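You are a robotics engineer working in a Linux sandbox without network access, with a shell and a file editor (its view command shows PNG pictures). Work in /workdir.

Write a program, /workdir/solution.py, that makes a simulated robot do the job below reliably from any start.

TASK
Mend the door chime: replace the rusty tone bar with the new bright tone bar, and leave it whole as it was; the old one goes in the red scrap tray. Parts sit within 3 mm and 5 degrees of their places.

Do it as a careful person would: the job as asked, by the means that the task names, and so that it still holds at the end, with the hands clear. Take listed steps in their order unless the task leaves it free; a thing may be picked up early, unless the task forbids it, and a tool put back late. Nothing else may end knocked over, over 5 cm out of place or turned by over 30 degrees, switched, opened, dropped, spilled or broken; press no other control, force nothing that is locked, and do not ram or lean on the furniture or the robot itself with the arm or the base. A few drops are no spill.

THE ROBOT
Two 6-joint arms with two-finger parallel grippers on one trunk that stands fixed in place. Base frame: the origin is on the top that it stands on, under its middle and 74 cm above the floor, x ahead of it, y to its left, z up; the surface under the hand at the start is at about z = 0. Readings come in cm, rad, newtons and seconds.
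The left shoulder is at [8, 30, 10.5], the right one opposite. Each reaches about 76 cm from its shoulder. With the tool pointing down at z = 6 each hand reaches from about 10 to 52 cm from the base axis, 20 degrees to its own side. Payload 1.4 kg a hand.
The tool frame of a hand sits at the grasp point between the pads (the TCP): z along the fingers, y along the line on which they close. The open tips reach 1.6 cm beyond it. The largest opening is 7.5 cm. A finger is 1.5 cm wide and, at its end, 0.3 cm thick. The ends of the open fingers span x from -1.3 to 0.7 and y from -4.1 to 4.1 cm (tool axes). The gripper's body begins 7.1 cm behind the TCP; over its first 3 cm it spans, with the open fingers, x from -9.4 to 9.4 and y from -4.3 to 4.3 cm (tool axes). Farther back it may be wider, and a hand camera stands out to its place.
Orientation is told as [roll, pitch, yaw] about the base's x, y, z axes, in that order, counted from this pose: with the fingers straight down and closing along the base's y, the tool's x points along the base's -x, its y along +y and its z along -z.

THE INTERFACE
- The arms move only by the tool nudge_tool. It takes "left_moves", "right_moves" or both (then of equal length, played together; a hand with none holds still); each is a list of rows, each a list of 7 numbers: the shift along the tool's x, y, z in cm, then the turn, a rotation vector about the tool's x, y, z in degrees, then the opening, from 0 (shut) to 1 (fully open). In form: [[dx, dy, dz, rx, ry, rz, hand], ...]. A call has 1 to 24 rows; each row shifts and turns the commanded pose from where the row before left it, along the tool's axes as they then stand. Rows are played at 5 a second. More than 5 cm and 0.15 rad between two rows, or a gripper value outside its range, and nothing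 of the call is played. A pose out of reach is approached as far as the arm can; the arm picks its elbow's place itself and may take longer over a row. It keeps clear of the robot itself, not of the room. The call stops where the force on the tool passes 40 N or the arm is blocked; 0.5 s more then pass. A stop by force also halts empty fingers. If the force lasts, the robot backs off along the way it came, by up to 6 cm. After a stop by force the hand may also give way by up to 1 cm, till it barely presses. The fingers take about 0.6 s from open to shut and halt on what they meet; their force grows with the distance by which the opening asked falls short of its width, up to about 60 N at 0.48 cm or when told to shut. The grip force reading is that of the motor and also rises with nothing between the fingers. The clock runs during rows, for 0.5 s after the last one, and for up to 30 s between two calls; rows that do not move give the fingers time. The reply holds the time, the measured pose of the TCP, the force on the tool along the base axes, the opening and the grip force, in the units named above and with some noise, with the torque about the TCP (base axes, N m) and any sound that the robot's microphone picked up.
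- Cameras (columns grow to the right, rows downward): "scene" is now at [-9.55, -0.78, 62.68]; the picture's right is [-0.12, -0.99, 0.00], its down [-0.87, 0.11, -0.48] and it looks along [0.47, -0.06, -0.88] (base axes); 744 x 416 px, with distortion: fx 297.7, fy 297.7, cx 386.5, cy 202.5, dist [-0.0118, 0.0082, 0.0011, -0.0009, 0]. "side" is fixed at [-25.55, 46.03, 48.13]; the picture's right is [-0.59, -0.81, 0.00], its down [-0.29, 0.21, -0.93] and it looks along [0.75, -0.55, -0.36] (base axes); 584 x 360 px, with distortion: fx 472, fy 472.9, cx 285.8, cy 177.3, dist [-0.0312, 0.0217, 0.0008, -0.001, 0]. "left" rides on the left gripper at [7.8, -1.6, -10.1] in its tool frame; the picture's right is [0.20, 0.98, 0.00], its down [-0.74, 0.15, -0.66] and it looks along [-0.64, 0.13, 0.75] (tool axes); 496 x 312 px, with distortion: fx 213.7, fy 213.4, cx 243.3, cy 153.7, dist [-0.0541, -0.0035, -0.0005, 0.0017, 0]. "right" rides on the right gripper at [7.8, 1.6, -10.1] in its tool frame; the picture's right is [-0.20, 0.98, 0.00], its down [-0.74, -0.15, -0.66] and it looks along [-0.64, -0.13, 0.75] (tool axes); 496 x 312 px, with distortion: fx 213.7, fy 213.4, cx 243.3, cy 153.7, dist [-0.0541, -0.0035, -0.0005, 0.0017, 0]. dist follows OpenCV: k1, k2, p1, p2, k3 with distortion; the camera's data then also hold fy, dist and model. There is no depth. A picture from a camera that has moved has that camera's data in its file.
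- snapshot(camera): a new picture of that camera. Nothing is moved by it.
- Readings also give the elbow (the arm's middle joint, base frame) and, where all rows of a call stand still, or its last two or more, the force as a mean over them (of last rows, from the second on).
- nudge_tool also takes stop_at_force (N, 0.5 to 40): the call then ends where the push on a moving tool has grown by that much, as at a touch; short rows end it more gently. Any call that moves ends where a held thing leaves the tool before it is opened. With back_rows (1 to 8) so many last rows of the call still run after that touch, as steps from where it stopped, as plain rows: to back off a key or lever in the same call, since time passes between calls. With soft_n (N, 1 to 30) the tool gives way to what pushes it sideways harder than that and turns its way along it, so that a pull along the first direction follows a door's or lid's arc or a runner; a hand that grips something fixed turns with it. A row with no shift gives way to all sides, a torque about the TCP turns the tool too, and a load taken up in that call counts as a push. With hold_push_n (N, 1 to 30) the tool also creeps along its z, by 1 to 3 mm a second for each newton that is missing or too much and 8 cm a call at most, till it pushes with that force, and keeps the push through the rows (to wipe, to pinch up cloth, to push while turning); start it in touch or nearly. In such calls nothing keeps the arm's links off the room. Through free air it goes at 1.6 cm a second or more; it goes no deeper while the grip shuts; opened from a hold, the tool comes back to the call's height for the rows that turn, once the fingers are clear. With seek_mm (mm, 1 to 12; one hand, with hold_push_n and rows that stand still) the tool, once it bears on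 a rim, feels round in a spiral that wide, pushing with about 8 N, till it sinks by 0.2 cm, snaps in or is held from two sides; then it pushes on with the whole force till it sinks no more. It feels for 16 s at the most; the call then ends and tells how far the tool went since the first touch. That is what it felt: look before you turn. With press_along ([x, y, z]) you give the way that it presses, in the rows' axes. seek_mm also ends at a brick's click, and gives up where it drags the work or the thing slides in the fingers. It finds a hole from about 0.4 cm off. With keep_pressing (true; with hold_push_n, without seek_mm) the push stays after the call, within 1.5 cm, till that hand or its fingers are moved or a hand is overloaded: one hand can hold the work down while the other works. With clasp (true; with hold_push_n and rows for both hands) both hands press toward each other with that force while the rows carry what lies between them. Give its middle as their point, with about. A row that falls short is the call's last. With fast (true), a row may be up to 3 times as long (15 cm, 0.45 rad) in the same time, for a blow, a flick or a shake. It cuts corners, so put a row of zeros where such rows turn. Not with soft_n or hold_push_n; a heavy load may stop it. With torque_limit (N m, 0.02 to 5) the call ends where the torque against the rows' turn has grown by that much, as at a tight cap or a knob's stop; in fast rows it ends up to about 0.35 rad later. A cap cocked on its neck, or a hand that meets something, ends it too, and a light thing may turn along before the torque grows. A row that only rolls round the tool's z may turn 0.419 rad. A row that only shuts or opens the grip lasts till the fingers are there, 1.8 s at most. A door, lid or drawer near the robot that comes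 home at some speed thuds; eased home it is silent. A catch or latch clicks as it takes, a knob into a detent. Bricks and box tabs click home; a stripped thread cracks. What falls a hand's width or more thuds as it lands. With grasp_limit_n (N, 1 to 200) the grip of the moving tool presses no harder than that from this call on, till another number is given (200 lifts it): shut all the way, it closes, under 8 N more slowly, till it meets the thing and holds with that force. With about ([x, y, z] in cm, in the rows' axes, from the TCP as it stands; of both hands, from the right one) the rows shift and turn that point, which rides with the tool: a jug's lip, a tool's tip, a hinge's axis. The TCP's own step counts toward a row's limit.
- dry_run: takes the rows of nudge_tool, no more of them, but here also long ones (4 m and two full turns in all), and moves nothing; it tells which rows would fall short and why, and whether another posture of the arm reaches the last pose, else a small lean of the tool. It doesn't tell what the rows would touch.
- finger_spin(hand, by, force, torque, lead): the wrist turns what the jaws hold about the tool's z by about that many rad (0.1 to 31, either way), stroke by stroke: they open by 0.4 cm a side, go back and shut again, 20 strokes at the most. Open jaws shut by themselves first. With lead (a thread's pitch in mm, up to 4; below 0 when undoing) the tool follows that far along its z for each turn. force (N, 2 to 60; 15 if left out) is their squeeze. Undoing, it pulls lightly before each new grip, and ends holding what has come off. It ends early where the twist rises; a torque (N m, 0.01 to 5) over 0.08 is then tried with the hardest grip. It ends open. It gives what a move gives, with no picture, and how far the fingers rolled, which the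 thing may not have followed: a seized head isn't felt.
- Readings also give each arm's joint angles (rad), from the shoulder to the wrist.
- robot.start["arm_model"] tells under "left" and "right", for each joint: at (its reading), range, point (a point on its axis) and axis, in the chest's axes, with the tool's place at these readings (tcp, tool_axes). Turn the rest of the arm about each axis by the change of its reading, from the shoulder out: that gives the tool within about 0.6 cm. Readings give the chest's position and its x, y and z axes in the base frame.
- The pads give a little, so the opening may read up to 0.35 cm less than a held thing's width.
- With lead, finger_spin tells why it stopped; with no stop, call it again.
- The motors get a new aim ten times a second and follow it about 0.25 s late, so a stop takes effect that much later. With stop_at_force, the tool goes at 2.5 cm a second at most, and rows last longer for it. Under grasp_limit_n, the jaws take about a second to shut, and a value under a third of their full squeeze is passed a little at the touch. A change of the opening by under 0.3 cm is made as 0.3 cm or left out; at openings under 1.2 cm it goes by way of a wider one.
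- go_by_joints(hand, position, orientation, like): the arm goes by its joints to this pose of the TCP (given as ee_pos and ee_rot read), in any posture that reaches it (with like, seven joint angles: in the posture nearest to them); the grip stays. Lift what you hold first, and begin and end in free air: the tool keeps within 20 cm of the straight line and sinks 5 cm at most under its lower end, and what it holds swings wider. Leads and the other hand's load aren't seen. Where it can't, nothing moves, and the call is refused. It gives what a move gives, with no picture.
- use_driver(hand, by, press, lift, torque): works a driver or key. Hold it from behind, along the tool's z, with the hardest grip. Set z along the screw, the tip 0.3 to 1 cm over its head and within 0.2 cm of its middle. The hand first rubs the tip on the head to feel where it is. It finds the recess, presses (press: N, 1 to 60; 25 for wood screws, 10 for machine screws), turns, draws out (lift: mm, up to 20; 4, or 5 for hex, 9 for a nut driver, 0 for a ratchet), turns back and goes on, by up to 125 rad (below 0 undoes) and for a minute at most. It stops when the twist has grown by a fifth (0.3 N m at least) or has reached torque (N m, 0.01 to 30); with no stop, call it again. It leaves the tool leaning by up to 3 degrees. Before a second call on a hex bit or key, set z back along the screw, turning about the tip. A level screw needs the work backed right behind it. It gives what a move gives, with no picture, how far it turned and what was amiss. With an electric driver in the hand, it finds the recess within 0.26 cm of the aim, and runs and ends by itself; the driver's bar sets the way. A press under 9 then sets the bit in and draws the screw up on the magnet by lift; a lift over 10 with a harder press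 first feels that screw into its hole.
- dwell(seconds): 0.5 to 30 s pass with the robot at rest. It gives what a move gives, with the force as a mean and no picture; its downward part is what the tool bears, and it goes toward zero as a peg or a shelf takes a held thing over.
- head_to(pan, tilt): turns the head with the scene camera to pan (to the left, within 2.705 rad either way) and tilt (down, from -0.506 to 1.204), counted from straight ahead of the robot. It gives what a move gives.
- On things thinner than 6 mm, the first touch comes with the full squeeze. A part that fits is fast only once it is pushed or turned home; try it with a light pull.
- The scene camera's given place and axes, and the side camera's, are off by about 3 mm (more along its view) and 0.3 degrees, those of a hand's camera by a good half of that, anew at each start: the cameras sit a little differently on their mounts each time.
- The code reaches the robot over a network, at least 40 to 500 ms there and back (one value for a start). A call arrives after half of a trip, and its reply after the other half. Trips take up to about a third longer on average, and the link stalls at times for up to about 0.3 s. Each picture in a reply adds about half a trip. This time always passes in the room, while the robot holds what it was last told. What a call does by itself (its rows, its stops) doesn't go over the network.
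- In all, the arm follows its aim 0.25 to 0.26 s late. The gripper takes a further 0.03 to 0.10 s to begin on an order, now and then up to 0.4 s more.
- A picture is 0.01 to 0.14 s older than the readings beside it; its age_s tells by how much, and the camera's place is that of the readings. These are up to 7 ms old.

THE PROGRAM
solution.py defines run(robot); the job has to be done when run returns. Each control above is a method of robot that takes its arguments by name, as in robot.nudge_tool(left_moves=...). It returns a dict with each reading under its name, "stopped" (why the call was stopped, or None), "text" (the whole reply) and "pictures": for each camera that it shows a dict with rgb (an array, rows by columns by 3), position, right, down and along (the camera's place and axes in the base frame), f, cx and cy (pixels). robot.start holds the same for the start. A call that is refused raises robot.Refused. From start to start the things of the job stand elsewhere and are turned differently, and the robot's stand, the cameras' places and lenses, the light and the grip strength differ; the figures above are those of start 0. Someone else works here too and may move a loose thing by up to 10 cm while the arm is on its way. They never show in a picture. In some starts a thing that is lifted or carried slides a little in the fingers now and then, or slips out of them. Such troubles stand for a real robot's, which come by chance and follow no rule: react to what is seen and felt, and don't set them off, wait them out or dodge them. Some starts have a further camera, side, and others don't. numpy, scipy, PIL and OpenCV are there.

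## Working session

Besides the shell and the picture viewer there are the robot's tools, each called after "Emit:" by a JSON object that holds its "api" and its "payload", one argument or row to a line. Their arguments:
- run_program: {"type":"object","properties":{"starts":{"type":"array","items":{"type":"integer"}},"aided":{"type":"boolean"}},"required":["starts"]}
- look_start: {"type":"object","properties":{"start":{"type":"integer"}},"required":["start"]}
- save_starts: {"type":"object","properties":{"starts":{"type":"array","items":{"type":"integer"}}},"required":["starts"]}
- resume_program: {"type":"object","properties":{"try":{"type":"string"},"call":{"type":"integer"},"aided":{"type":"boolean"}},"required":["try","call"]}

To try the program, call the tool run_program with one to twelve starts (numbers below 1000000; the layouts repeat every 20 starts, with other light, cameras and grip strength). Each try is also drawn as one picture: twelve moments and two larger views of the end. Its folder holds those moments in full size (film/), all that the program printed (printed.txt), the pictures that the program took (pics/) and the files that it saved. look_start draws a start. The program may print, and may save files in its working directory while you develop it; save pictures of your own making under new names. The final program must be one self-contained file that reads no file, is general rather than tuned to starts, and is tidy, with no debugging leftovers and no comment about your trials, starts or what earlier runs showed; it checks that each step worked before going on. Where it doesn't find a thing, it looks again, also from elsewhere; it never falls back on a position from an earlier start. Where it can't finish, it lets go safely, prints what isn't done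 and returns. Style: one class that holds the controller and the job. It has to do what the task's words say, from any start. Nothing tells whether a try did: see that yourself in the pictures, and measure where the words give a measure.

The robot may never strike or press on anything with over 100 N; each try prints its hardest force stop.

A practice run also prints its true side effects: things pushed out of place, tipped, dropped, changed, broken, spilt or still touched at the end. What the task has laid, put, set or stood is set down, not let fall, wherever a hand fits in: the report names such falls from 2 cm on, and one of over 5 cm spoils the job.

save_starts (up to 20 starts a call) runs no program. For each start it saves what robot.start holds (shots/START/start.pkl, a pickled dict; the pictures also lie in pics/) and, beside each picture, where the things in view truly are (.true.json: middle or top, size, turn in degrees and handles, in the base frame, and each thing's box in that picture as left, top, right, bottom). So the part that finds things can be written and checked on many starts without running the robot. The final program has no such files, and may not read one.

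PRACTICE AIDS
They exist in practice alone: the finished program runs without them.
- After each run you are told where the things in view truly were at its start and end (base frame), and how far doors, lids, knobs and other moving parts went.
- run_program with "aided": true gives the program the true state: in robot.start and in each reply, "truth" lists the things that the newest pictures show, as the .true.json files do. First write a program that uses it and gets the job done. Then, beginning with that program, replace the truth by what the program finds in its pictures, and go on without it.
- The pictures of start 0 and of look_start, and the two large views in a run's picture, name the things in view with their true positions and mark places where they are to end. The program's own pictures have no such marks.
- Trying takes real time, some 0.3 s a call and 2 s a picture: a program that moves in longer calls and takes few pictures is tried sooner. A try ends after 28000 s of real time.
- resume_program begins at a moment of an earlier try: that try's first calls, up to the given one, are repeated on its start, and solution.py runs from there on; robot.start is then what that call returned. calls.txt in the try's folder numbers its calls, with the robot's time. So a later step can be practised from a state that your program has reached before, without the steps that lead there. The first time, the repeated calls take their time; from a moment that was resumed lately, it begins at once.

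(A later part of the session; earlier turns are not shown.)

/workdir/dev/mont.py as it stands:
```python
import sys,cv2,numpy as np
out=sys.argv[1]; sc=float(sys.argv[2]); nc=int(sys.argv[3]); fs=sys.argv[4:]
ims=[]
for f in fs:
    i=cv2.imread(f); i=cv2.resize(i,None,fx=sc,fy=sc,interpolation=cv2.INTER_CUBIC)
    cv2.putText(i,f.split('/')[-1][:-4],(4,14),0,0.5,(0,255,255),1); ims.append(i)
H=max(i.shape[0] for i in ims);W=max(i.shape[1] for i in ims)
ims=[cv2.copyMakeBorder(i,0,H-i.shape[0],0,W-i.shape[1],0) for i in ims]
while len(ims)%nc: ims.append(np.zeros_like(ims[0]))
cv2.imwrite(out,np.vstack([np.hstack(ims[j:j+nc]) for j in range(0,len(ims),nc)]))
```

View /tmp/a.png

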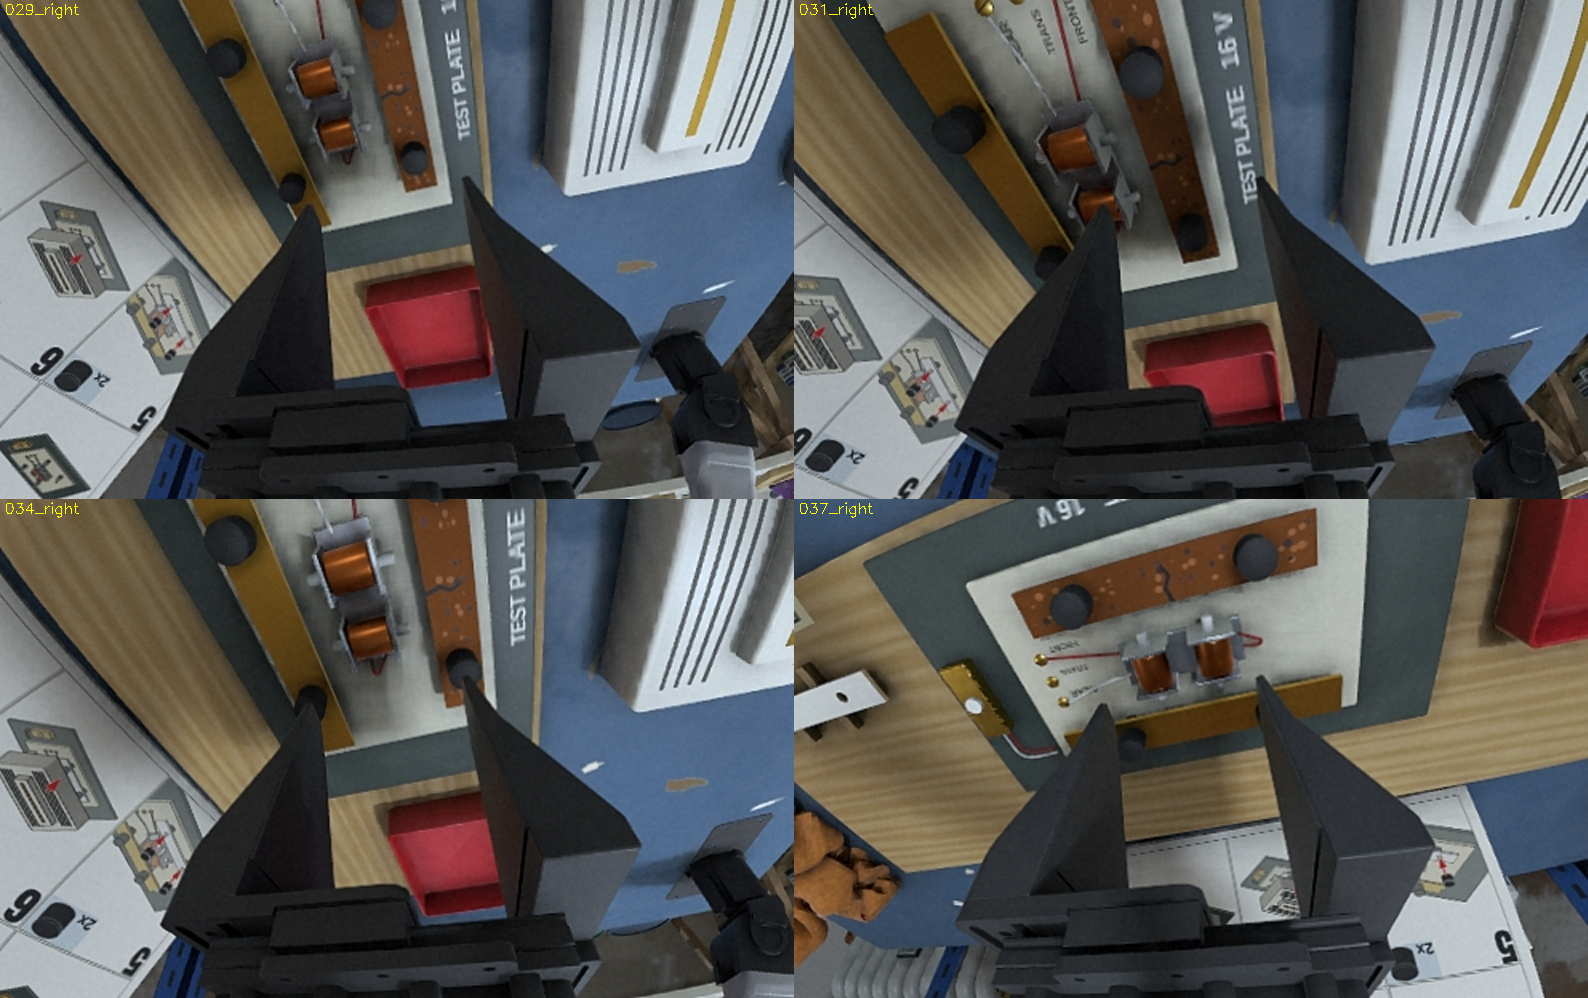

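```bash
cd /workdir; cat > dev/kin.py <<'EOF'
import numpy as np,pickle
from scipy.spatial.transform import Rotation as Rot
from scipy.optimize import least_squares
R0=np.diag([-1.,1.,-1.])
d=pickle.load(open('/workdir/shots/0/start.pkl','rb'))
def fk(h,q,m=None):
    m=(m or d['arm_model'])[h]; R=np.eye(3); t=np.zeros(3)
    for a,p,ax,qq in zip(m['at'],m['point'],m['axis'],q):
        r=Rot.from_rotvec(np.array(ax)*(qq-a)).as_matrix(); p=np.array(p)
        t=t+R@(p-r@p); R=R@r
    return R@np.array(m['tcp'])+t+[0,0,10.5], R@np.array(m['tool_axes']).T
def ik(h,p,R):
    m=d['arm_model'][h]; idx=[0,1,3,4,5,6]; rg=np.array(m['range'])[idx]
    def f(x):
        q=np.zeros(7);q[idx]=x; P,RR=fk(h,q)
        return np.r_[P-p,20*Rot.from_matrix(R.T@RR).as_rotvec()]
    r=least_squares(f,np.array(m['at'])[idx],bounds=(rg[:,0],rg[:,1]))
    return np.linalg.norm(r.fun),r.x
def ori(yaw,tilt=0): return Rot.from_euler('z',yaw,degrees=True).as_matrix()@Rot.from_euler('y',-tilt,degrees=True).as_matrix()@R0
if __name__=='__main__':
    print(fk('right',[0.565, 0.487, 0.0, 1.386, 1.265, 1.569, -1.005]))
    for cx,cy in [(39.4,-13),(34.4,-13),(34.4,-18),(39.4,-3),(39.4,-8)]:
        print('layout',cx,cy)
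        for name,h,p,yaw in [('cover','right',(cx,cy,8.3),90),('coverhi','right',(cx,cy,13),90),('keepL','right',(cx-4,cy+4,6),90),('keepLhi','right',(cx-4,cy+4,10),90),('rustL','left',(cx-4,cy,5),-90),('rustLhi','left',(cx-4,cy,9),-90),('trayR','right',(cx-2,cy+26,3),90),('trayL','left',(cx-2,cy+26,3),-90),('bright','right',(cx-2.5,cy-25.5,3.5),90),('park','right',(cx-18,cy,6.3),90)]:
            out=[]
            for t in (0,10,20,30,40):
                e,q=ik(h,np.array(p),ori(yaw,t)); out.append('%d:%.1f(el %.2f w %.2f)'%(t,e,q[2],q[3]))
            print('  ',name,*out)
EOF
python3 dev/kin.py
```

```text
(array([ 39.43011515, -13.16636079,   8.22533201]), array([[-8.66891095e-04, -1.00001043e+00,  2.06471100e-03],
       [-1.00004623e+00,  8.66430379e-04,  3.39021043e-03],
       [-3.38656253e-03, -1.99916692e-03, -9.99954091e-01]]))
layout 39.4 -13
   cover 0:0.0(el 1.37 w 1.27) 10:0.0(el 1.48 w 1.17) 20:0.0(el 1.59 w 1.07) 30:0.0(el 1.68 w 0.98) 40:0.0(el 1.77 w 0.90)
   coverhi 0:0.0(el 1.18 w 1.46) 10:0.0(el 1.29 w 1.36) 20:0.0(el 1.40 w 1.26) 30:0.0(el 1.51 w 1.17) 40:0.0(el 1.60 w 1.08)
   keepL 0:0.0(el 1.50 w 1.17) 10:0.0(el 1.63 w 1.04) 20:0.0(el 1.76 w 0.91) 30:0.0(el 1.87 w 0.79) 40:0.0(el 1.98 w 0.67)
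   keepLhi 0:0.0(el 1.36 w 1.32) 10:0.0(el 1.50 w 1.19) 20:0.0(el 1.62 w 1.07) 30:0.0(el 1.74 w 0.95) 40:0.0(el 1.86 w 0.82)
   rustL 0:3.5(el 0.27 w 1.54) 10:1.3(el 0.24 w 1.50) 20:0.0(el 0.69 w 1.19) 30:0.0(el 1.10 w 0.85) 40:0.0(el 1.39 w 0.55)
   rustLhi 0:4.6(el 0.33 w 1.54) 10:2.4(el 0.25 w 1.54) 20:0.2(el 0.24 w 1.49) 30:0.0(el 0.94 w 1.01) 40:0.0(el 1.26 w 0.70)
   trayR 0:3.8(el 0.24 w 1.50) 10:1.6(el 0.24 w 1.45) 20:0.0(el 0.60 w 1.20) 30:0.0(el 1.06 w 0.83) 40:0.0(el 1.34 w 0.54)
   trayL 0:0.0(el 1.63 w 1.05) 10:0.0(el 1.74 w 0.94) 20:0.0(el 1.84 w 0.84) 30:0.0(el 1.92 w 0.75) 40:0.0(el 2.00 w 0.66)
   bright 0:0.0(el 1.96 w 0.97) 10:0.0(el 1.91 w 1.04) 20:0.0(el 1.85 w 1.13) 30:0.0(el 1.77 w 1.23) 40:1.3(el 1.72 w 1.31)
   park 0:0.0(el 2.07 w 1.07) 10:0.0(el 2.18 w 0.96) 20:0.0(el 2.28 w 0.86) 30:0.0(el 2.39 w 0.77) 40:0.0(el 2.48 w 0.68)
layout 34.4 -13
   cover 0:0.0(el 1.61 w 1.21) 10:0.0(el 1.71 w 1.10) 20:0.0(el 1.81 w 1.01) 30:0.0(el 1.90 w 0.92) 40:0.0(el 1.99 w 0.83)
   coverhi 0:0.0(el 1.43 w 1.39) 10:0.0(el 1.53 w 1.29) 20:0.0(el 1.63 w 1.19) 30:0.0(el 1.73 w 1.10) 40:0.0(el 1.82 w 1.02)
   keepL 0:0.0(el 1.70 w 1.11) 10:0.0(el 1.82 w 0.98) 20:0.0(el 1.95 w 0.85) 30:0.0(el 2.06 w 0.73) 40:0.0(el 2.18 w 0.60)
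   keepLhi 0:0.0(el 1.56 w 1.27) 10:0.0(el 1.69 w 1.14) 20:0.0(el 1.81 w 1.01) 30:0.0(el 1.93 w 0.89) 40:0.0(el 2.05 w 0.76)
   rustL 0:2.1(el 0.39 w 1.54) 10:0.0(el 0.49 w 1.43) 20:0.0(el 1.03 w 1.03) 30:0.0(el 1.34 w 0.73) 40:0.0(el 1.59 w 0.45)
   rustLhi 0:3.2(el 0.45 w 1.54) 10:0.9(el 0.36 w 1.54) 20:0.0(el 0.83 w 1.20) 30:0.0(el 1.20 w 0.88) 40:0.0(el 1.47 w 0.59)
   trayR 0:2.2(el 0.31 w 1.54) 10:0.0(el 0.40 w 1.44) 20:0.0(el 1.00 w 1.00) 30:0.0(el 1.31 w 0.70) 40:0.0(el 1.56 w 0.42)
   trayL 0:0.0(el 1.84 w 0.98) 10:0.0(el 1.94 w 0.88) 20:0.0(el 2.04 w 0.77) 30:0.0(el 2.13 w 0.68) 40:0.0(el 2.21 w 0.59)
   bright 0:0.0(el 2.16 w 0.95) 10:0.0(el 2.11 w 1.02) 20:0.0(el 2.05 w 1.11) 30:0.5(el 1.98 w 1.20) 40:2.3(el 1.94 w 1.25)
   park 0:0.0(el 2.17 w 1.07) 10:0.0(el 2.28 w 0.97) 20:0.0(el 2.38 w 0.87) 30:0.0(el 2.49 w 0.78) 40:0.0(el 2.60 w 0.70)
layout 34.4 -18
   cover 0:0.0(el 1.74 w 1.18) 10:0.0(el 1.81 w 1.10) 20:0.0(el 1.88 w 1.05) 30:0.0(el 1.94 w 1.00) 40:0.0(el 1.99 w 0.97)
   coverhi 0:0.0(el 1.57 w 1.36) 10:0.0(el 1.64 w 1.29) 20:0.0(el 1.70 w 1.23) 30:0.0(el 1.77 w 1.19) 40:0.0(el 1.83 w 1.16)
   keepL 0:0.0(el 1.86 w 1.08) 10:0.0(el 1.95 w 0.98) 20:0.0(el 2.05 w 0.89) 30:0.0(el 2.13 w 0.80) 40:0.0(el 2.21 w 0.73)
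   keepLhi 0:0.0(el 1.73 w 1.23) 10:0.0(el 1.82 w 1.14) 20:0.0(el 1.91 w 1.05) 30:0.0(el 2.00 w 0.97) 40:0.0(el 2.09 w 0.90)
   rustL 0:4.8(el 0.24 w 1.50) 10:2.4(el 0.24 w 1.44) 20:0.0(el 0.24 w 1.39) 30:0.0(el 1.00 w 0.85) 40:0.0(el 1.33 w 0.52)
   rustLhi 0:5.8(el 0.24 w 1.54) 10:3.4(el 0.24 w 1.48) 20:1.1(el 0.24 w 1.42) 30:0.0(el 0.81 w 1.03) 40:0.0(el 1.20 w 0.67)
   trayR 0:0.0(el 0.62 w 1.47) 10:0.0(el 1.04 w 1.14) 20:0.0(el 1.33 w 0.88) 30:0.0(el 1.56 w 0.63) 40:0.0(el 1.76 w 0.37)
   trayL 0:0.0(el 1.67 w 1.03) 10:0.0(el 1.80 w 0.89) 20:0.0(el 1.93 w 0.75) 30:0.0(el 2.05 w 0.62) 40:0.0(el 2.17 w 0.48)
   bright 0:0.0(el 2.11 w 0.95) 10:0.0(el 2.03 w 1.05) 20:0.9(el 1.95 w 1.15) 30:2.6(el 1.88 w 1.23) 40:4.3(el 1.81 w 1.30)
   park 0:0.0(el 2.31 w 1.11) 10:0.0(el 2.39 w 1.04) 20:0.0(el 2.47 w 0.99) 30:0.0(el 2.54 w 0.97) 40:0.0(el 2.60 w 0.97)
layout 39.4 -3
   cover 0:0.0(el 0.88 w 1.46) 10:0.0(el 1.12 w 1.26) 20:0.0(el 1.32 w 1.09) 30:0.0(el 1.49 w 0.92) 40:0.0(el 1.64 w 0.74)
   coverhi 0:1.3(el 0.82 w 1.54) 10:0.0(el 0.87 w 1.48) 20:0.0(el 1.11 w 1.28) 30:0.0(el 1.30 w 1.10) 40:0.0(el 1.48 w 0.93)
   keepL 0:0.0(el 0.98 w 1.37) 10:0.0(el 1.23 w 1.15) 20:0.0(el 1.44 w 0.95) 30:0.0(el 1.62 w 0.75) 40:0.0(el 1.80 w 0.55)
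   keepLhi 0:0.2(el 0.79 w 1.54) 10:0.0(el 1.06 w 1.31) 20:0.0(el 1.29 w 1.10) 30:0.0(el 1.49 w 0.90) 40:0.0(el 1.68 w 0.70)
   rustL 0:0.0(el 0.86 w 1.40) 10:0.0(el 1.15 w 1.15) 20:0.0(el 1.38 w 0.93) 30:0.0(el 1.58 w 0.72) 40:0.0(el 1.77 w 0.50)
   rustLhi 0:0.4(el 0.71 w 1.54) 10:0.0(el 0.98 w 1.32) 20:0.0(el 1.24 w 1.08) 30:0.0(el 1.46 w 0.87) 40:0.0(el 1.65 w 0.65)
   trayR 0:9.0(el 0.24 w 1.27) 10:6.7(el 0.24 w 1.21) 20:4.4(el 0.24 w 1.15) 30:2.0(el 0.24 w 1.09) 40:0.0(el 0.49 w 0.88)
   trayL 0:0.0(el 1.87 w 0.98) 10:0.0(el 1.91 w 0.94) 20:0.0(el 1.95 w 0.91) 30:0.0(el 1.97 w 0.91) 40:0.0(el 1.98 w 0.92)
   bright 0:0.0(el 1.94 w 0.98) 10:0.0(el 1.95 w 0.98) 20:0.0(el 1.95 w 0.99) 30:0.0(el 1.94 w 1.03) 40:0.0(el 1.92 w 1.10)
   park 0:0.0(el 1.70 w 1.12) 10:0.0(el 1.86 w 0.95) 20:0.0(el 2.02 w 0.77) 30:0.0(el 2.18 w 0.60) 40:0.0(el 2.34 w 0.41)
layout 39.4 -8
   cover 0:0.0(el 1.18 w 1.34) 10:0.0(el 1.33 w 1.20) 20:0.0(el 1.47 w 1.06) 30:0.0(el 1.60 w 0.94) 40:0.0(el 1.73 w 0.81)
   coverhi 0:0.1(el 0.96 w 1.54) 10:0.0(el 1.12 w 1.39) 20:0.0(el 1.28 w 1.25) 30:0.0(el 1.43 w 1.12) 40:0.0(el 1.56 w 0.99)
   keepL 0:0.0(el 1.28 w 1.25) 10:0.0(el 1.46 w 1.08) 20:0.0(el 1.62 w 0.92) 30:0.0(el 1.77 w 0.75) 40:0.0(el 1.91 w 0.59)
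   keepLhi 0:0.0(el 1.12 w 1.41) 10:0.0(el 1.31 w 1.23) 20:0.0(el 1.48 w 1.07) 30:0.0(el 1.64 w 0.91) 40:0.0(el 1.79 w 0.74)
   rustL 0:1.1(el 0.47 w 1.54) 10:0.0(el 0.76 w 1.32) 20:0.0(el 1.12 w 1.02) 30:0.0(el 1.38 w 0.76) 40:0.0(el 1.60 w 0.51)
   rustLhi 0:2.4(el 0.52 w 1.54) 10:0.2(el 0.46 w 1.54) 20:0.0(el 0.94 w 1.18) 30:0.0(el 1.24 w 0.91) 40:0.0(el 1.48 w 0.66)
   trayR 0:6.4(el 0.24 w 1.39) 10:4.1(el 0.24 w 1.34) 20:1.9(el 0.24 w 1.28) 30:0.0(el 0.55 w 1.05) 40:0.0(el 1.05 w 0.64)
   trayL 0:0.0(el 1.77 w 1.00) 10:0.0(el 1.84 w 0.93) 20:0.0(el 1.91 w 0.87) 30:0.0(el 1.97 w 0.82) 40:0.0(el 2.01 w 0.79)
   bright 0:0.0(el 1.97 w 0.97) 10:0.0(el 1.95 w 1.01) 20:0.0(el 1.92 w 1.06) 30:0.0(el 1.88 w 1.13) 40:0.0(el 1.82 w 1.23)
   park 0:0.0(el 1.90 w 1.08) 10:0.0(el 2.04 w 0.94) 20:0.0(el 2.17 w 0.80) 30:0.0(el 2.30 w 0.66) 40:0.0(el 2.43 w 0.52)
```

```bash
cd /workdir/runs/003_start0/pics; python3 /workdir/dev/mont.py /tmp/a.png 3 1 039_right.png;
```

```text
(no output)
```

View /tmp/a.png

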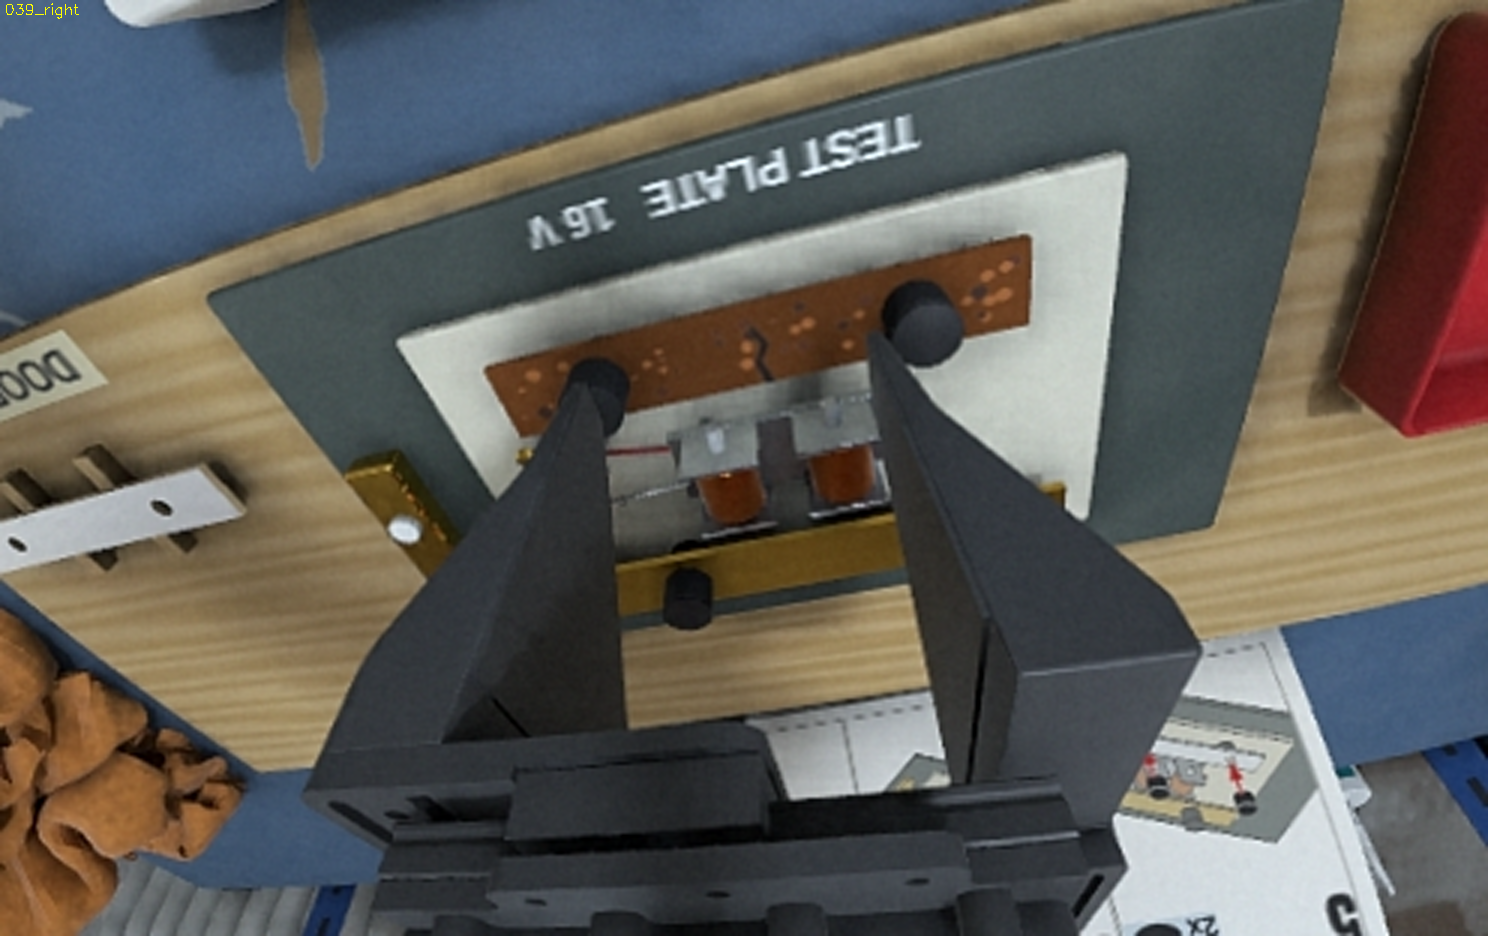

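```bash
cd /workdir; python3 dev/mont.py /tmp/a.png 0.75 4 $(for s in $(seq 0 19); do echo shots/$s/pics/000_right.png; done); python3 -c "
import pickle,numpy as np
for s in range(20):
    d=pickle.load(open(f'shots/{s}/start.pkl','rb'))
    p=d['pictures']['right'];q=d['pictures']['scene']
    print(s,list(d['pictures']),p['f'],p['cx'],p['cy'],p['dist'][:2],p['rgb'].shape,'|',q['f'],d['head pan, tilt'],d['right_ee_pos'])
"
```

```text
0 ['scene', 'right', 'left', 'side'] 213.7 243.3 153.7 [-0.0541 -0.0035] (312, 496, 3) | 297.7 [-0.12, 1.073] [39.72, -29.66, 12.2]
1 ['scene', 'right', 'left', 'side'] 213.7 243.3 153.7 [-0.0541 -0.0035] (312, 496, 3) | 266.0 [-0.367, 0.869] [39.84, -29.63, 12.79]
2 ['scene', 'right', 'left', 'side'] 213.7 243.3 153.7 [-0.0541 -0.0035] (312, 496, 3) | 306.7 [-0.358, 1.03] [39.77, -29.71, 12.1]
3 ['scene', 'right', 'left', 'side'] 213.7 243.3 153.7 [-0.0541 -0.0035] (312, 496, 3) | 258.9 [-0.236, 0.749] [39.88, -29.69, 12.15]
4 ['scene', 'right', 'left', 'side'] 213.7 243.3 153.7 [-0.0541 -0.0035] (312, 496, 3) | 343.2 [-0.347, 0.93] [39.83, -29.67, 12.76]
5 ['scene', 'right', 'left', 'side'] 213.7 243.3 153.7 [-0.0541 -0.0035] (312, 496, 3) | 267.8 [-0.147, 0.963] [39.71, -29.69, 12.19]
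6 ['scene', 'right', 'left', 'side'] 213.7 243.3 153.7 [-0.0541 -0.0035] (312, 496, 3) | 300.7 [-0.335, 0.791] [39.67, -29.67, 12.17]
7 ['scene', 'right', 'left', 'side'] 213.7 243.3 153.7 [-0.0541 -0.0035] (312, 496, 3) | 272.8 [-0.613, 1.1] [39.41, -29.71, 12.6]
8 ['scene', 'right', 'left', 'side'] 213.7 243.3 153.7 [-0.0541 -0.0035] (312, 496, 3) | 317.0 [-0.22, 1.079] [39.9, -29.71, 12.83]
9 ['scene', 'right', 'left', 'side'] 213.7 243.3 153.7 [-0.0541 -0.0035] (312, 496, 3) | 300.2 [-0.058, 1.124] [39.72, -29.65, 12.2]
10 ['scene', 'right', 'left', 'side'] 213.7 243.3 153.7 [-0.0541 -0.0035] (312, 496, 3) | 283.1 [-0.173, 0.801] [39.67, -29.68, 12.19]
11 ['scene', 'right', 'left', 'side'] 213.7 243.3 153.7 [-0.0541 -0.0035] (312, 496, 3) | 272.6 [-0.197, 0.766] [39.4, -29.65, 12.31]
12 ['scene', 'right', 'left', 'side'] 213.7 243.3 153.7 [-0.0541 -0.0035] (312, 496, 3) | 290.3 [-0.01, 0.803] [39.6, -29.7, 12.22]
13 ['scene', 'right', 'left', 'side'] 213.7 243.3 153.7 [-0.0541 -0.0035] (312, 496, 3) | 311.7 [-0.094, 1.038] [39.93, -29.71, 12.77]
14 ['scene', 'right', 'left', 'side'] 213.7 243.3 153.7 [-0.0541 -0.0035] (312, 496, 3) | 326.0 [-0.115, 0.927] [39.85, -29.69, 12.93]
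15 ['scene', 'right', 'left', 'side'] 213.7 243.3 153.7 [-0.0541 -0.0035] (312, 496, 3) | 291.9 [-0.374, 1.054] [39.63, -29.71, 12.25]
16 ['scene', 'right', 'left', 'side'] 213.7 243.3 153.7 [-0.0541 -0.0035] (312, 496, 3) | 282.1 [-0.431, 0.799] [39.61, -29.66, 12.15]
17 ['scene', 'right', 'left', 'side'] 213.7 243.3 153.7 [-0.0541 -0.0035] (312, 496, 3) | 286.5 [-0.443, 1.056] [39.71, -29.64, 12.19]
18 ['scene', 'right', 'left', 'side'] 213.7 243.3 153.7 [-0.0541 -0.0035] (312, 496, 3) | 330.3 [-0.138, 1.012] [39.63, -29.69, 12.19]
19 ['scene', 'right', 'left', 'side'] 213.7 243.3 153.7 [-0.0541 -0.0035] (312, 496, 3) | 330.7 [-0.197, 1.028] [39.38, -29.65, 12.38]
```

View /tmp/a.png

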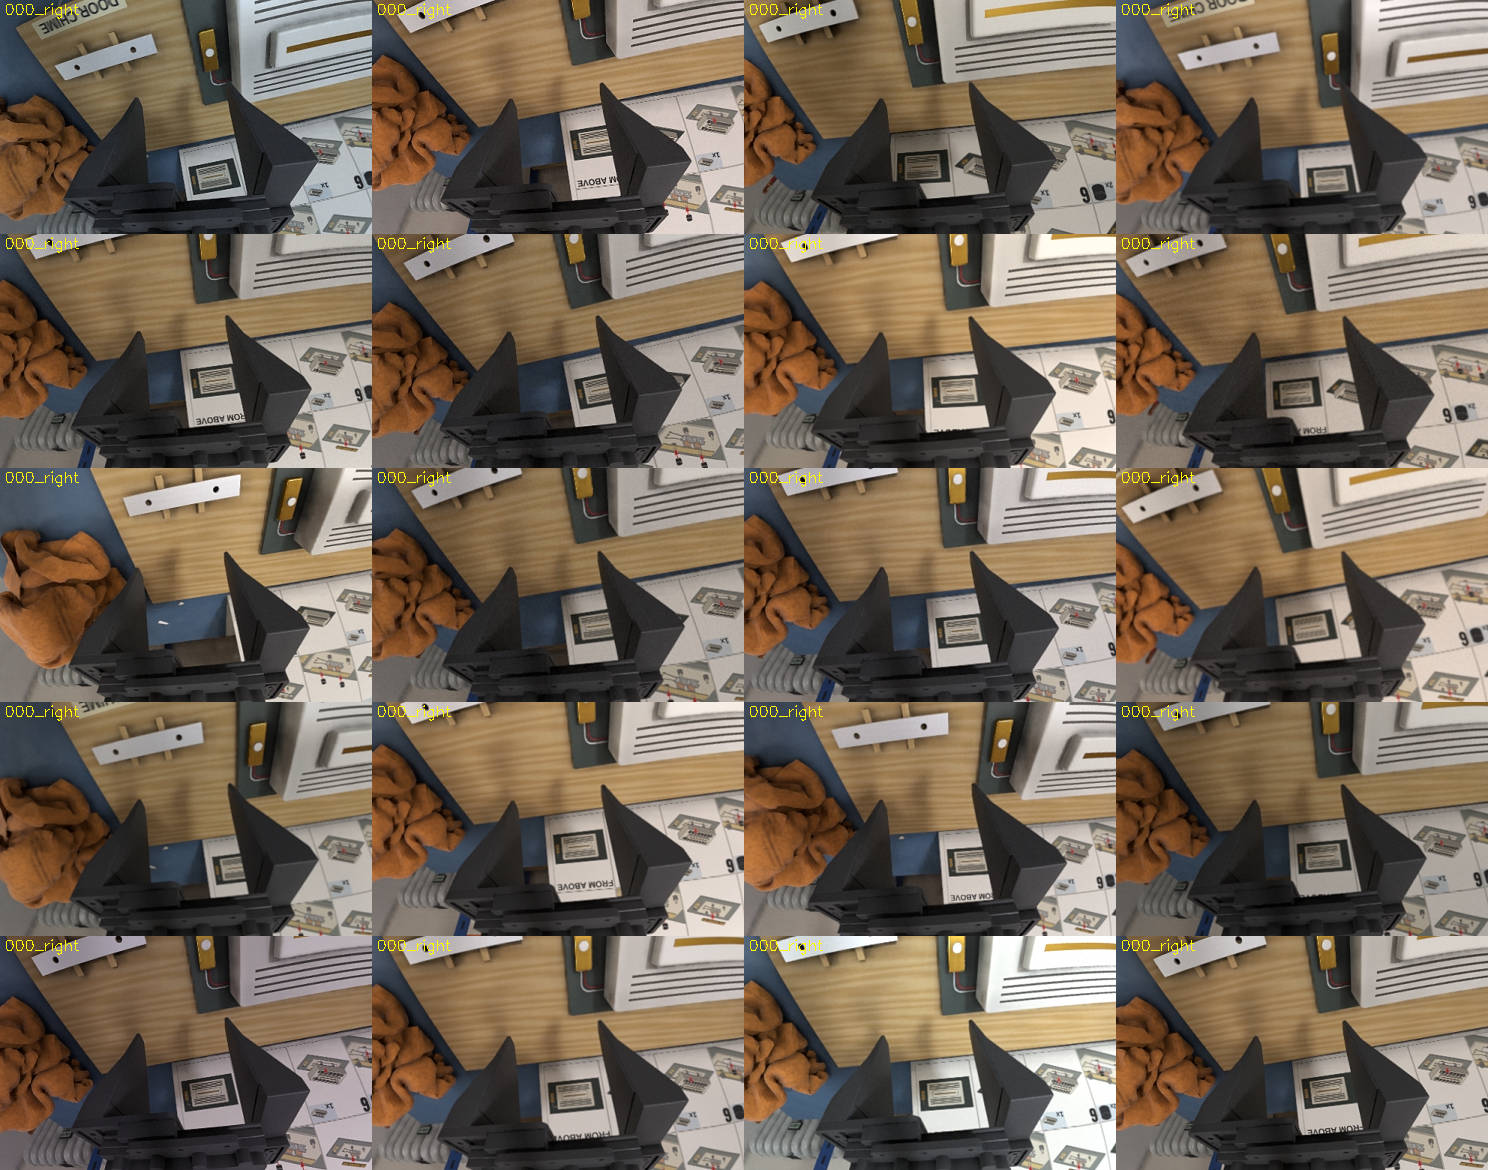

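```bash
cd /workdir; cat > dev/m1.py <<'EOF'
import numpy as np,cv2,json,pickle
from scipy.spatial.transform import Rotation as Rot
from scipy.optimize import least_squares
def load(f):
    c=json.load(open(f+'.json')); c['rgb']=cv2.imread(f+'.png')[...,::-1]; return c
def Kd(c): return np.array([[c['f'],0,c['cx']],[0,c['fy'],c['cy']],[0,0,1]]),np.array(c['dist'],float)
def Tcam(c):
    T=np.eye(4);T[:3,:3]=Rot.from_matrix(np.array([c['right'],c['down'],c['along']]).T).as_matrix();T[:3,3]=c['position'];return T
def proj(c,T,P):
    K,d=Kd(c);Q=(np.asarray(P,float)-T[:3,3])@T[:3,:3]
    return cv2.projectPoints(Q.reshape(-1,1,3),np.zeros(3),np.zeros(3),K,d)[0][:,0]
def back(c,T,uv,z):
    K,d=Kd(c);n=cv2.undistortPoints(np.asarray(uv,float).reshape(-1,1,2),K,d)[:,0]
    r=np.c_[n,np.ones(len(n))]@T[:3,:3].T
    return T[:3,3]+r*((z-T[2,3])/r[:,2])[:,None]
def pnp(c,P,uv):
    T0=Tcam(c)
    def mk(x):
        T=T0.copy();T[:3,:3]=Rot.from_rotvec(x[:3]).as_matrix()@T0[:3,:3];T[:3,3]+=x[3:];return T
    r=least_squares(lambda x:(proj(c,mk(x),P)-uv).ravel(),np.zeros(6))
    print('rot',np.degrees(r.x[:3]).round(2),'t',r.x[3:].round(2),'res',r.fun.round(1));return mk(r.x)
def ortho(c,T,z,x0,x1,y0,y1,s=40):
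    X,Y=np.meshgrid(np.arange(x1,x0,-1/s),np.arange(y1,y0,-1/s),indexing='ij')
    uv=proj(c,T,np.c_[X.ravel(),Y.ravel(),np.full(X.size,z)]).reshape(*X.shape,2).astype('f4')
    return cv2.remap(np.ascontiguousarray(c['rgb']),uv[...,0],uv[...,1],cv2.INTER_CUBIC)
if __name__=='__main__':
    c=load('runs/003_start0/pics/039_right')
    u=lambda a:(np.array(a,float)+.5)/3-.5
    P=[(34.3,-19.75,3.9),(34.3,-6.25,3.9),(36.5,-6.25,3.9),(36.5,-19.75,3.9),(30.9,-27.5,1.6),(47.9,1.5,1.6),(30.15,-48,1.2)][:6]+[(56.65,-48,1.2)]
    T=pnp(c,P,u([(486,369),(1031,237),(1030,322),(518,437),(208,298),(1215,525),(255,772)]))
    for z in(1.6,2.0,2.4): print(z,(back(c,T,u([(396,342),(1127,158),(1090,520),(208,298),(1215,525),(348,470),(395,455)]),z)[:,:2]-[39.4,-13]).round(2).tolist())
    c=load('runs/002_start0/pics/000_right')
    P=[(35.8,-45.25,2.3),(35.8,-31.75,2.3),(38,-31.75,2.3),(38,-45.25,2.3),(30.15,-48,1.2),(47.9,-27.5,1.6)]
    T=pnp(c,P,u([(220,264),(607,135),(630,210),(260,320),(64,112),(816,421)]))
    f=lambda p,z:print(z,(back(c,T,u(p),z)[:,:2]-[39.4,-13]).round(2).tolist())
    f([(308,269),(533,199),(296,270),(320,266),(521,200),(545,196)],2.3)
    f([(306,179),(328,172),(433,134),(455,126),(390,318),(506,286)],2.0)
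    f([(1146,190),(1147,212),(1100,125),(1102,272)],7.6)
    for z in (6.0,6.4): f([(1020,90),(1020,50),(1020,10),(1017,305),(1017,330),(1017,354),(1016,377),(985,405)],z)
    f([(797,132),(855,117),(875,277),(822,288),(839,210)],2.4)
EOF
python3 dev/m1.py
```

```text
rot [ 1.08  2.36 -3.05] t [ 0.77 -0.03  0.2 ] res [-1.3  0.5  0.3 -0.1  0.1  0.6  0.7  0.3  0.1 -2.1 -1.  -0.   1.6  1.2]
1.6 [[-5.61, -10.07], [-5.54, 9.91], [6.99, 9.95], [-8.35, -14.65], [8.53, 14.62], [-1.82, -14.4], [-1.97, -12.44]]
2.0 [[-5.75, -9.79], [-5.68, 9.7], [6.54, 9.74], [-8.42, -14.25], [8.05, 14.3], [-2.05, -14.01], [-2.19, -12.1]]
2.4 [[-5.89, -9.51], [-5.82, 9.49], [6.09, 9.53], [-8.49, -13.86], [7.57, 13.98], [-2.29, -13.63], [-2.42, -11.77]]
rot [ 3.59  2.63 -2.64] t [ 1.09 -0.3   0.62] res [-0.1 -0.5 -0.3  0.2  0.2 -0.3  0.4  0.6 -0.1 -0.1 -0.1  0.1]
2.3 [[-2.54, -29.54], [-2.5, -21.54], [-2.63, -29.95], [-2.51, -29.1], [-2.57, -21.91], [-2.48, -21.15]]
2.0 [[-4.99, -28.12], [-4.97, -27.34], [-5.01, -23.72], [-5.02, -22.99], [-0.15, -28.04], [-0.08, -23.67]]
7.6 [[0.03, -5.83], [0.59, -5.74], [-1.74, -7.07], [1.92, -6.76]]
6.0 [[-2.56, -8.23], [-3.43, -8.22], [-4.26, -8.21], [3.14, -8.31], [3.96, -8.31], [4.79, -8.3], [5.61, -8.32], [6.39, -9.3]]
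6.4 [[-2.64, -8.4], [-3.49, -8.39], [-4.3, -8.38], [2.93, -8.48], [3.72, -8.47], [4.53, -8.46], [5.33, -8.49], [6.09, -9.45]]
2.4 [[-2.26, -13.31], [-2.23, -11.57], [2.79, -11.6], [2.71, -13.4], [0.3, -12.45]]
```

```bash
cd /workdir; cat > dev/m2.py <<'EOF'
import sys; sys.path.insert(0,'dev')
from m1 import *
fs=['runs/002_start0/pics/002_right','runs/003_start0/pics/029_right','runs/002_start0/pics/016_right']
ims=[]
for f in fs:
    c=load(f); i=cv2.resize(c['rgb'][90:312,70:440],None,fx=4,fy=4,interpolation=cv2.INTER_CUBIC)[...,::-1]
    i=(255*(i/255.)**0.6).astype('u1').copy()
    for x in range(80,440,20): cv2.line(i,((x-70)*4+2,0),((x-70)*4+2,8),(0,255,255));cv2.putText(i,str(x),((x-70)*4-10,20),0,.4,(0,255,255))
    ims.append(i)
cv2.imwrite('/tmp/a.png',ims[0]);cv2.imwrite('/tmp/b.png',ims[2])
L=pickle.load(open('runs/002_start0/log.pkl','rb'))
R0=np.diag([-1.,1,-1])
for t,r in L:
    if 'right' in r['pictures']:
        c=r['pictures']['right'];T=Tcam(c);R=Rot.from_euler('xyz',r['right_ee_rot']).as_matrix()@R0
        print(r['right_width'],((T[:3,3]-r['right_ee_pos'])@R).round(2),(R.T@T[:3,:3]).T.round(3).tolist())
EOF
python3 dev/m2.py
```

```text
Traceback (most recent call last):
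  File "/workdir/dev/m2.py", line 15, in <module>
    c=r['pictures']['right'];T=Tcam(c);R=Rot.from_euler('xyz',r['right_ee_rot']).as_matrix()@R0
                                                              ~^^^^^^^^^^^^^^^^
KeyError: 'right_ee_rot'
```

View /tmp/a.png

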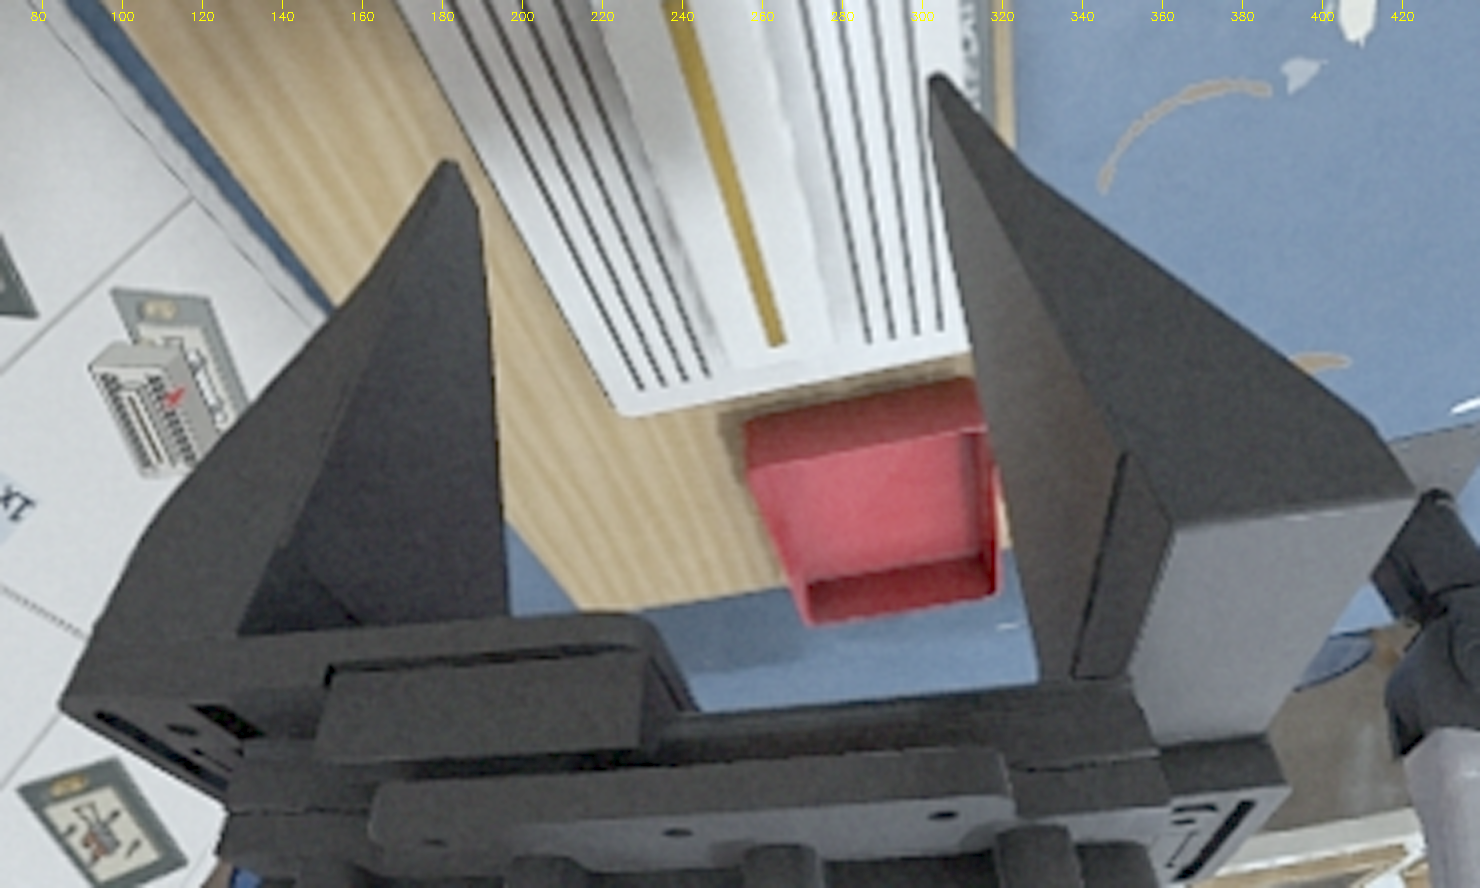

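View /tmp/b.png

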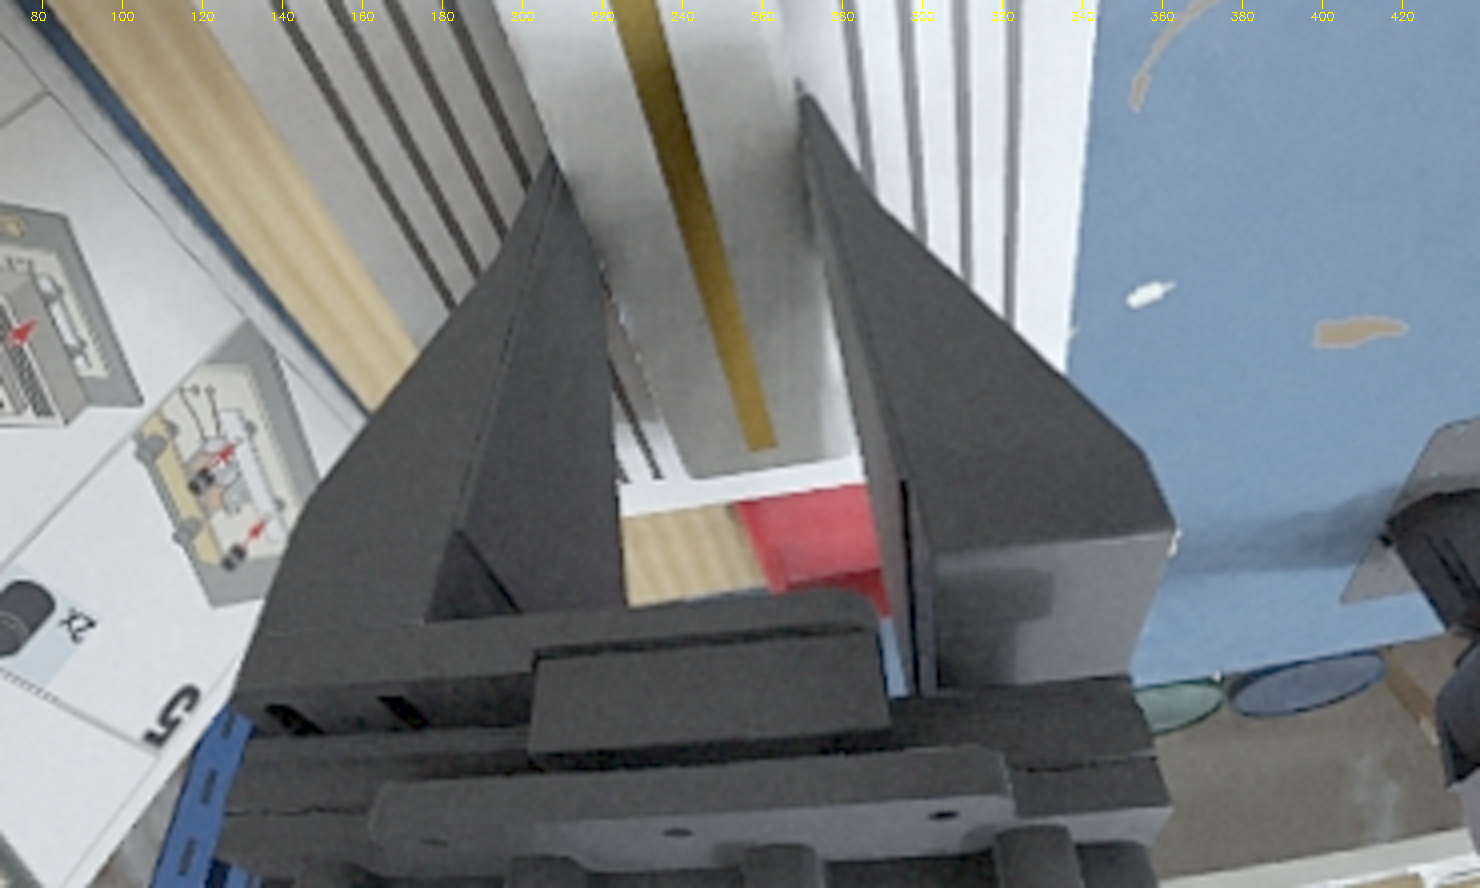

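```bash
cd /workdir; cat > dev/m2.py <<'EOF'
import sys; sys.path.insert(0,'dev')
from m1 import *
L=pickle.load(open('runs/002_start0/log.pkl','rb'))
R0=np.diag([-1.,1,-1])
print(L[1][1].keys(),L[1][1]['text'])
prev=None
for t,r in L:
    if 'right' in r['pictures']:
        c=r['pictures']['right'];T=Tcam(c);R=Rot.from_euler('xyz',prev['right_ee_rot']).as_matrix()@R0
        M=np.eye(4);M[:3,:3]=R.T@T[:3,:3];M[:3,3]=(T[:3,3]-prev['right_ee_pos'])@R
        print(prev['right_width'],M[:3,3].round(2),M[:3,:3].T.round(3).tolist())
    if 'right_ee_rot' in r: prev=r
u=lambda a:(np.array(a,float)+.5)/4-.5+[70,90]
K,d=Kd(c)
def ray(p):
    n=cv2.undistortPoints(u([p]).reshape(-1,1,2),K,d)[0,0];return M[:3,:3]@np.r_[n,1]
def ony(p,y):
    r=ray(p);return (M[:3,3]+r*(y-M[1,3])/r[1]).round(2)
def tri(p,q,dy):
    a,b=ray(p),ray(q); s=np.linalg.lstsq(np.c_[a,-b],[0,-dy,0],rcond=None)[0]
    return (M[:3,3]+a*s[0]).round(2)
print('left inner',[ony(p,-3.745) for p in[(455,160),(478,205),(510,615),(240,632),(285,545)]])
dy=(7.49-3.56)/2
print('left tri',[tri(p,q,dy) for p,q in[((448,160),(553,155)),((285,545),(457,530)),((240,632),(427,622)),((62,705),(232,692)),((155,520),(315,490)),((362,275),(495,255)),((650,620),(872,595))]])
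print('right tri',[tri(p,q,-dy) for p,q in[((937,73),(805,95)),((1028,170),(880,205)),((1368,420),(1143,450)),((1416,495),(1175,527)),((1170,527),(930,553)),((1125,452),(903,480)),((1270,735),(1130,677))]])
print('right inner',[ony(p,3.745) for p in[(930,78),(935,110),(1040,680),(1125,452),(1170,527)]])
EOF
python3 dev/m2.py
```

```text
dict_keys(['stopped', 'text', 'taken', 'truth', 'pictures']) taken
7.49 [  7.71   1.66 -10.  ] [[-0.201, 0.98, 0.002], [-0.74, -0.15, -0.656], [-0.642, -0.133, 0.755]]
6.01 [  7.74   1.61 -10.01] [[-0.202, 0.979, 0.001], [-0.739, -0.152, -0.656], [-0.643, -0.133, 0.755]]
6.01 [  7.73   1.61 -10.02] [[-0.203, 0.979, 0.003], [-0.739, -0.151, -0.656], [-0.642, -0.135, 0.754]]
6.01 [ 7.73  1.6  -9.97] [[-0.202, 0.979, 0.002], [-0.74, -0.151, -0.656], [-0.642, -0.134, 0.755]]
3.6 [ 7.74  1.62 -9.99] [[-0.202, 0.979, 0.002], [-0.739, -0.151, -0.656], [-0.642, -0.135, 0.754]]
3.56 [  7.74   1.6  -10.04] [[-0.203, 0.979, 0.002], [-0.74, -0.152, -0.655], [-0.641, -0.135, 0.755]]
left inner [array([ 0.96, -3.74,  1.2 ]), array([-0.02, -3.74,  1.27]), array([-4.02, -3.74, -3.91]), array([ 1.5 , -3.74, -6.75]), array([ 1.36, -3.74, -5.82])]
left tri [array([ 0.14, -4.54,  2.61]), array([ 0.68, -4.31, -5.37]), array([ 0.83, -4.32, -6.4 ]), array([ 0.61, -6.29, -6.95]), array([ 1.1 , -5.74, -5.19]), array([ 0.95, -4.55, -1.35]), array([ 0.6 , -0.3 , -6.48])]
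right tri [array([0.95, 3.83, 1.27]), array([ 0.58,  4.54, -0.91]), array([ 0.79,  6.22, -5.48]), array([ 0.77,  6.2 , -6.25]), array([ 0.86,  4.16, -6.28]), array([ 0.88,  4.07, -5.52]), array([-4.42,  6.24, -6.33])]
right inner [array([0.8 , 3.74, 1.4 ]), array([0.42, 3.74, 1.09]), array([-4.57,  3.74, -5.31]), array([ 1.77,  3.74, -6.11]), array([ 1.98,  3.74, -6.9 ])]
```

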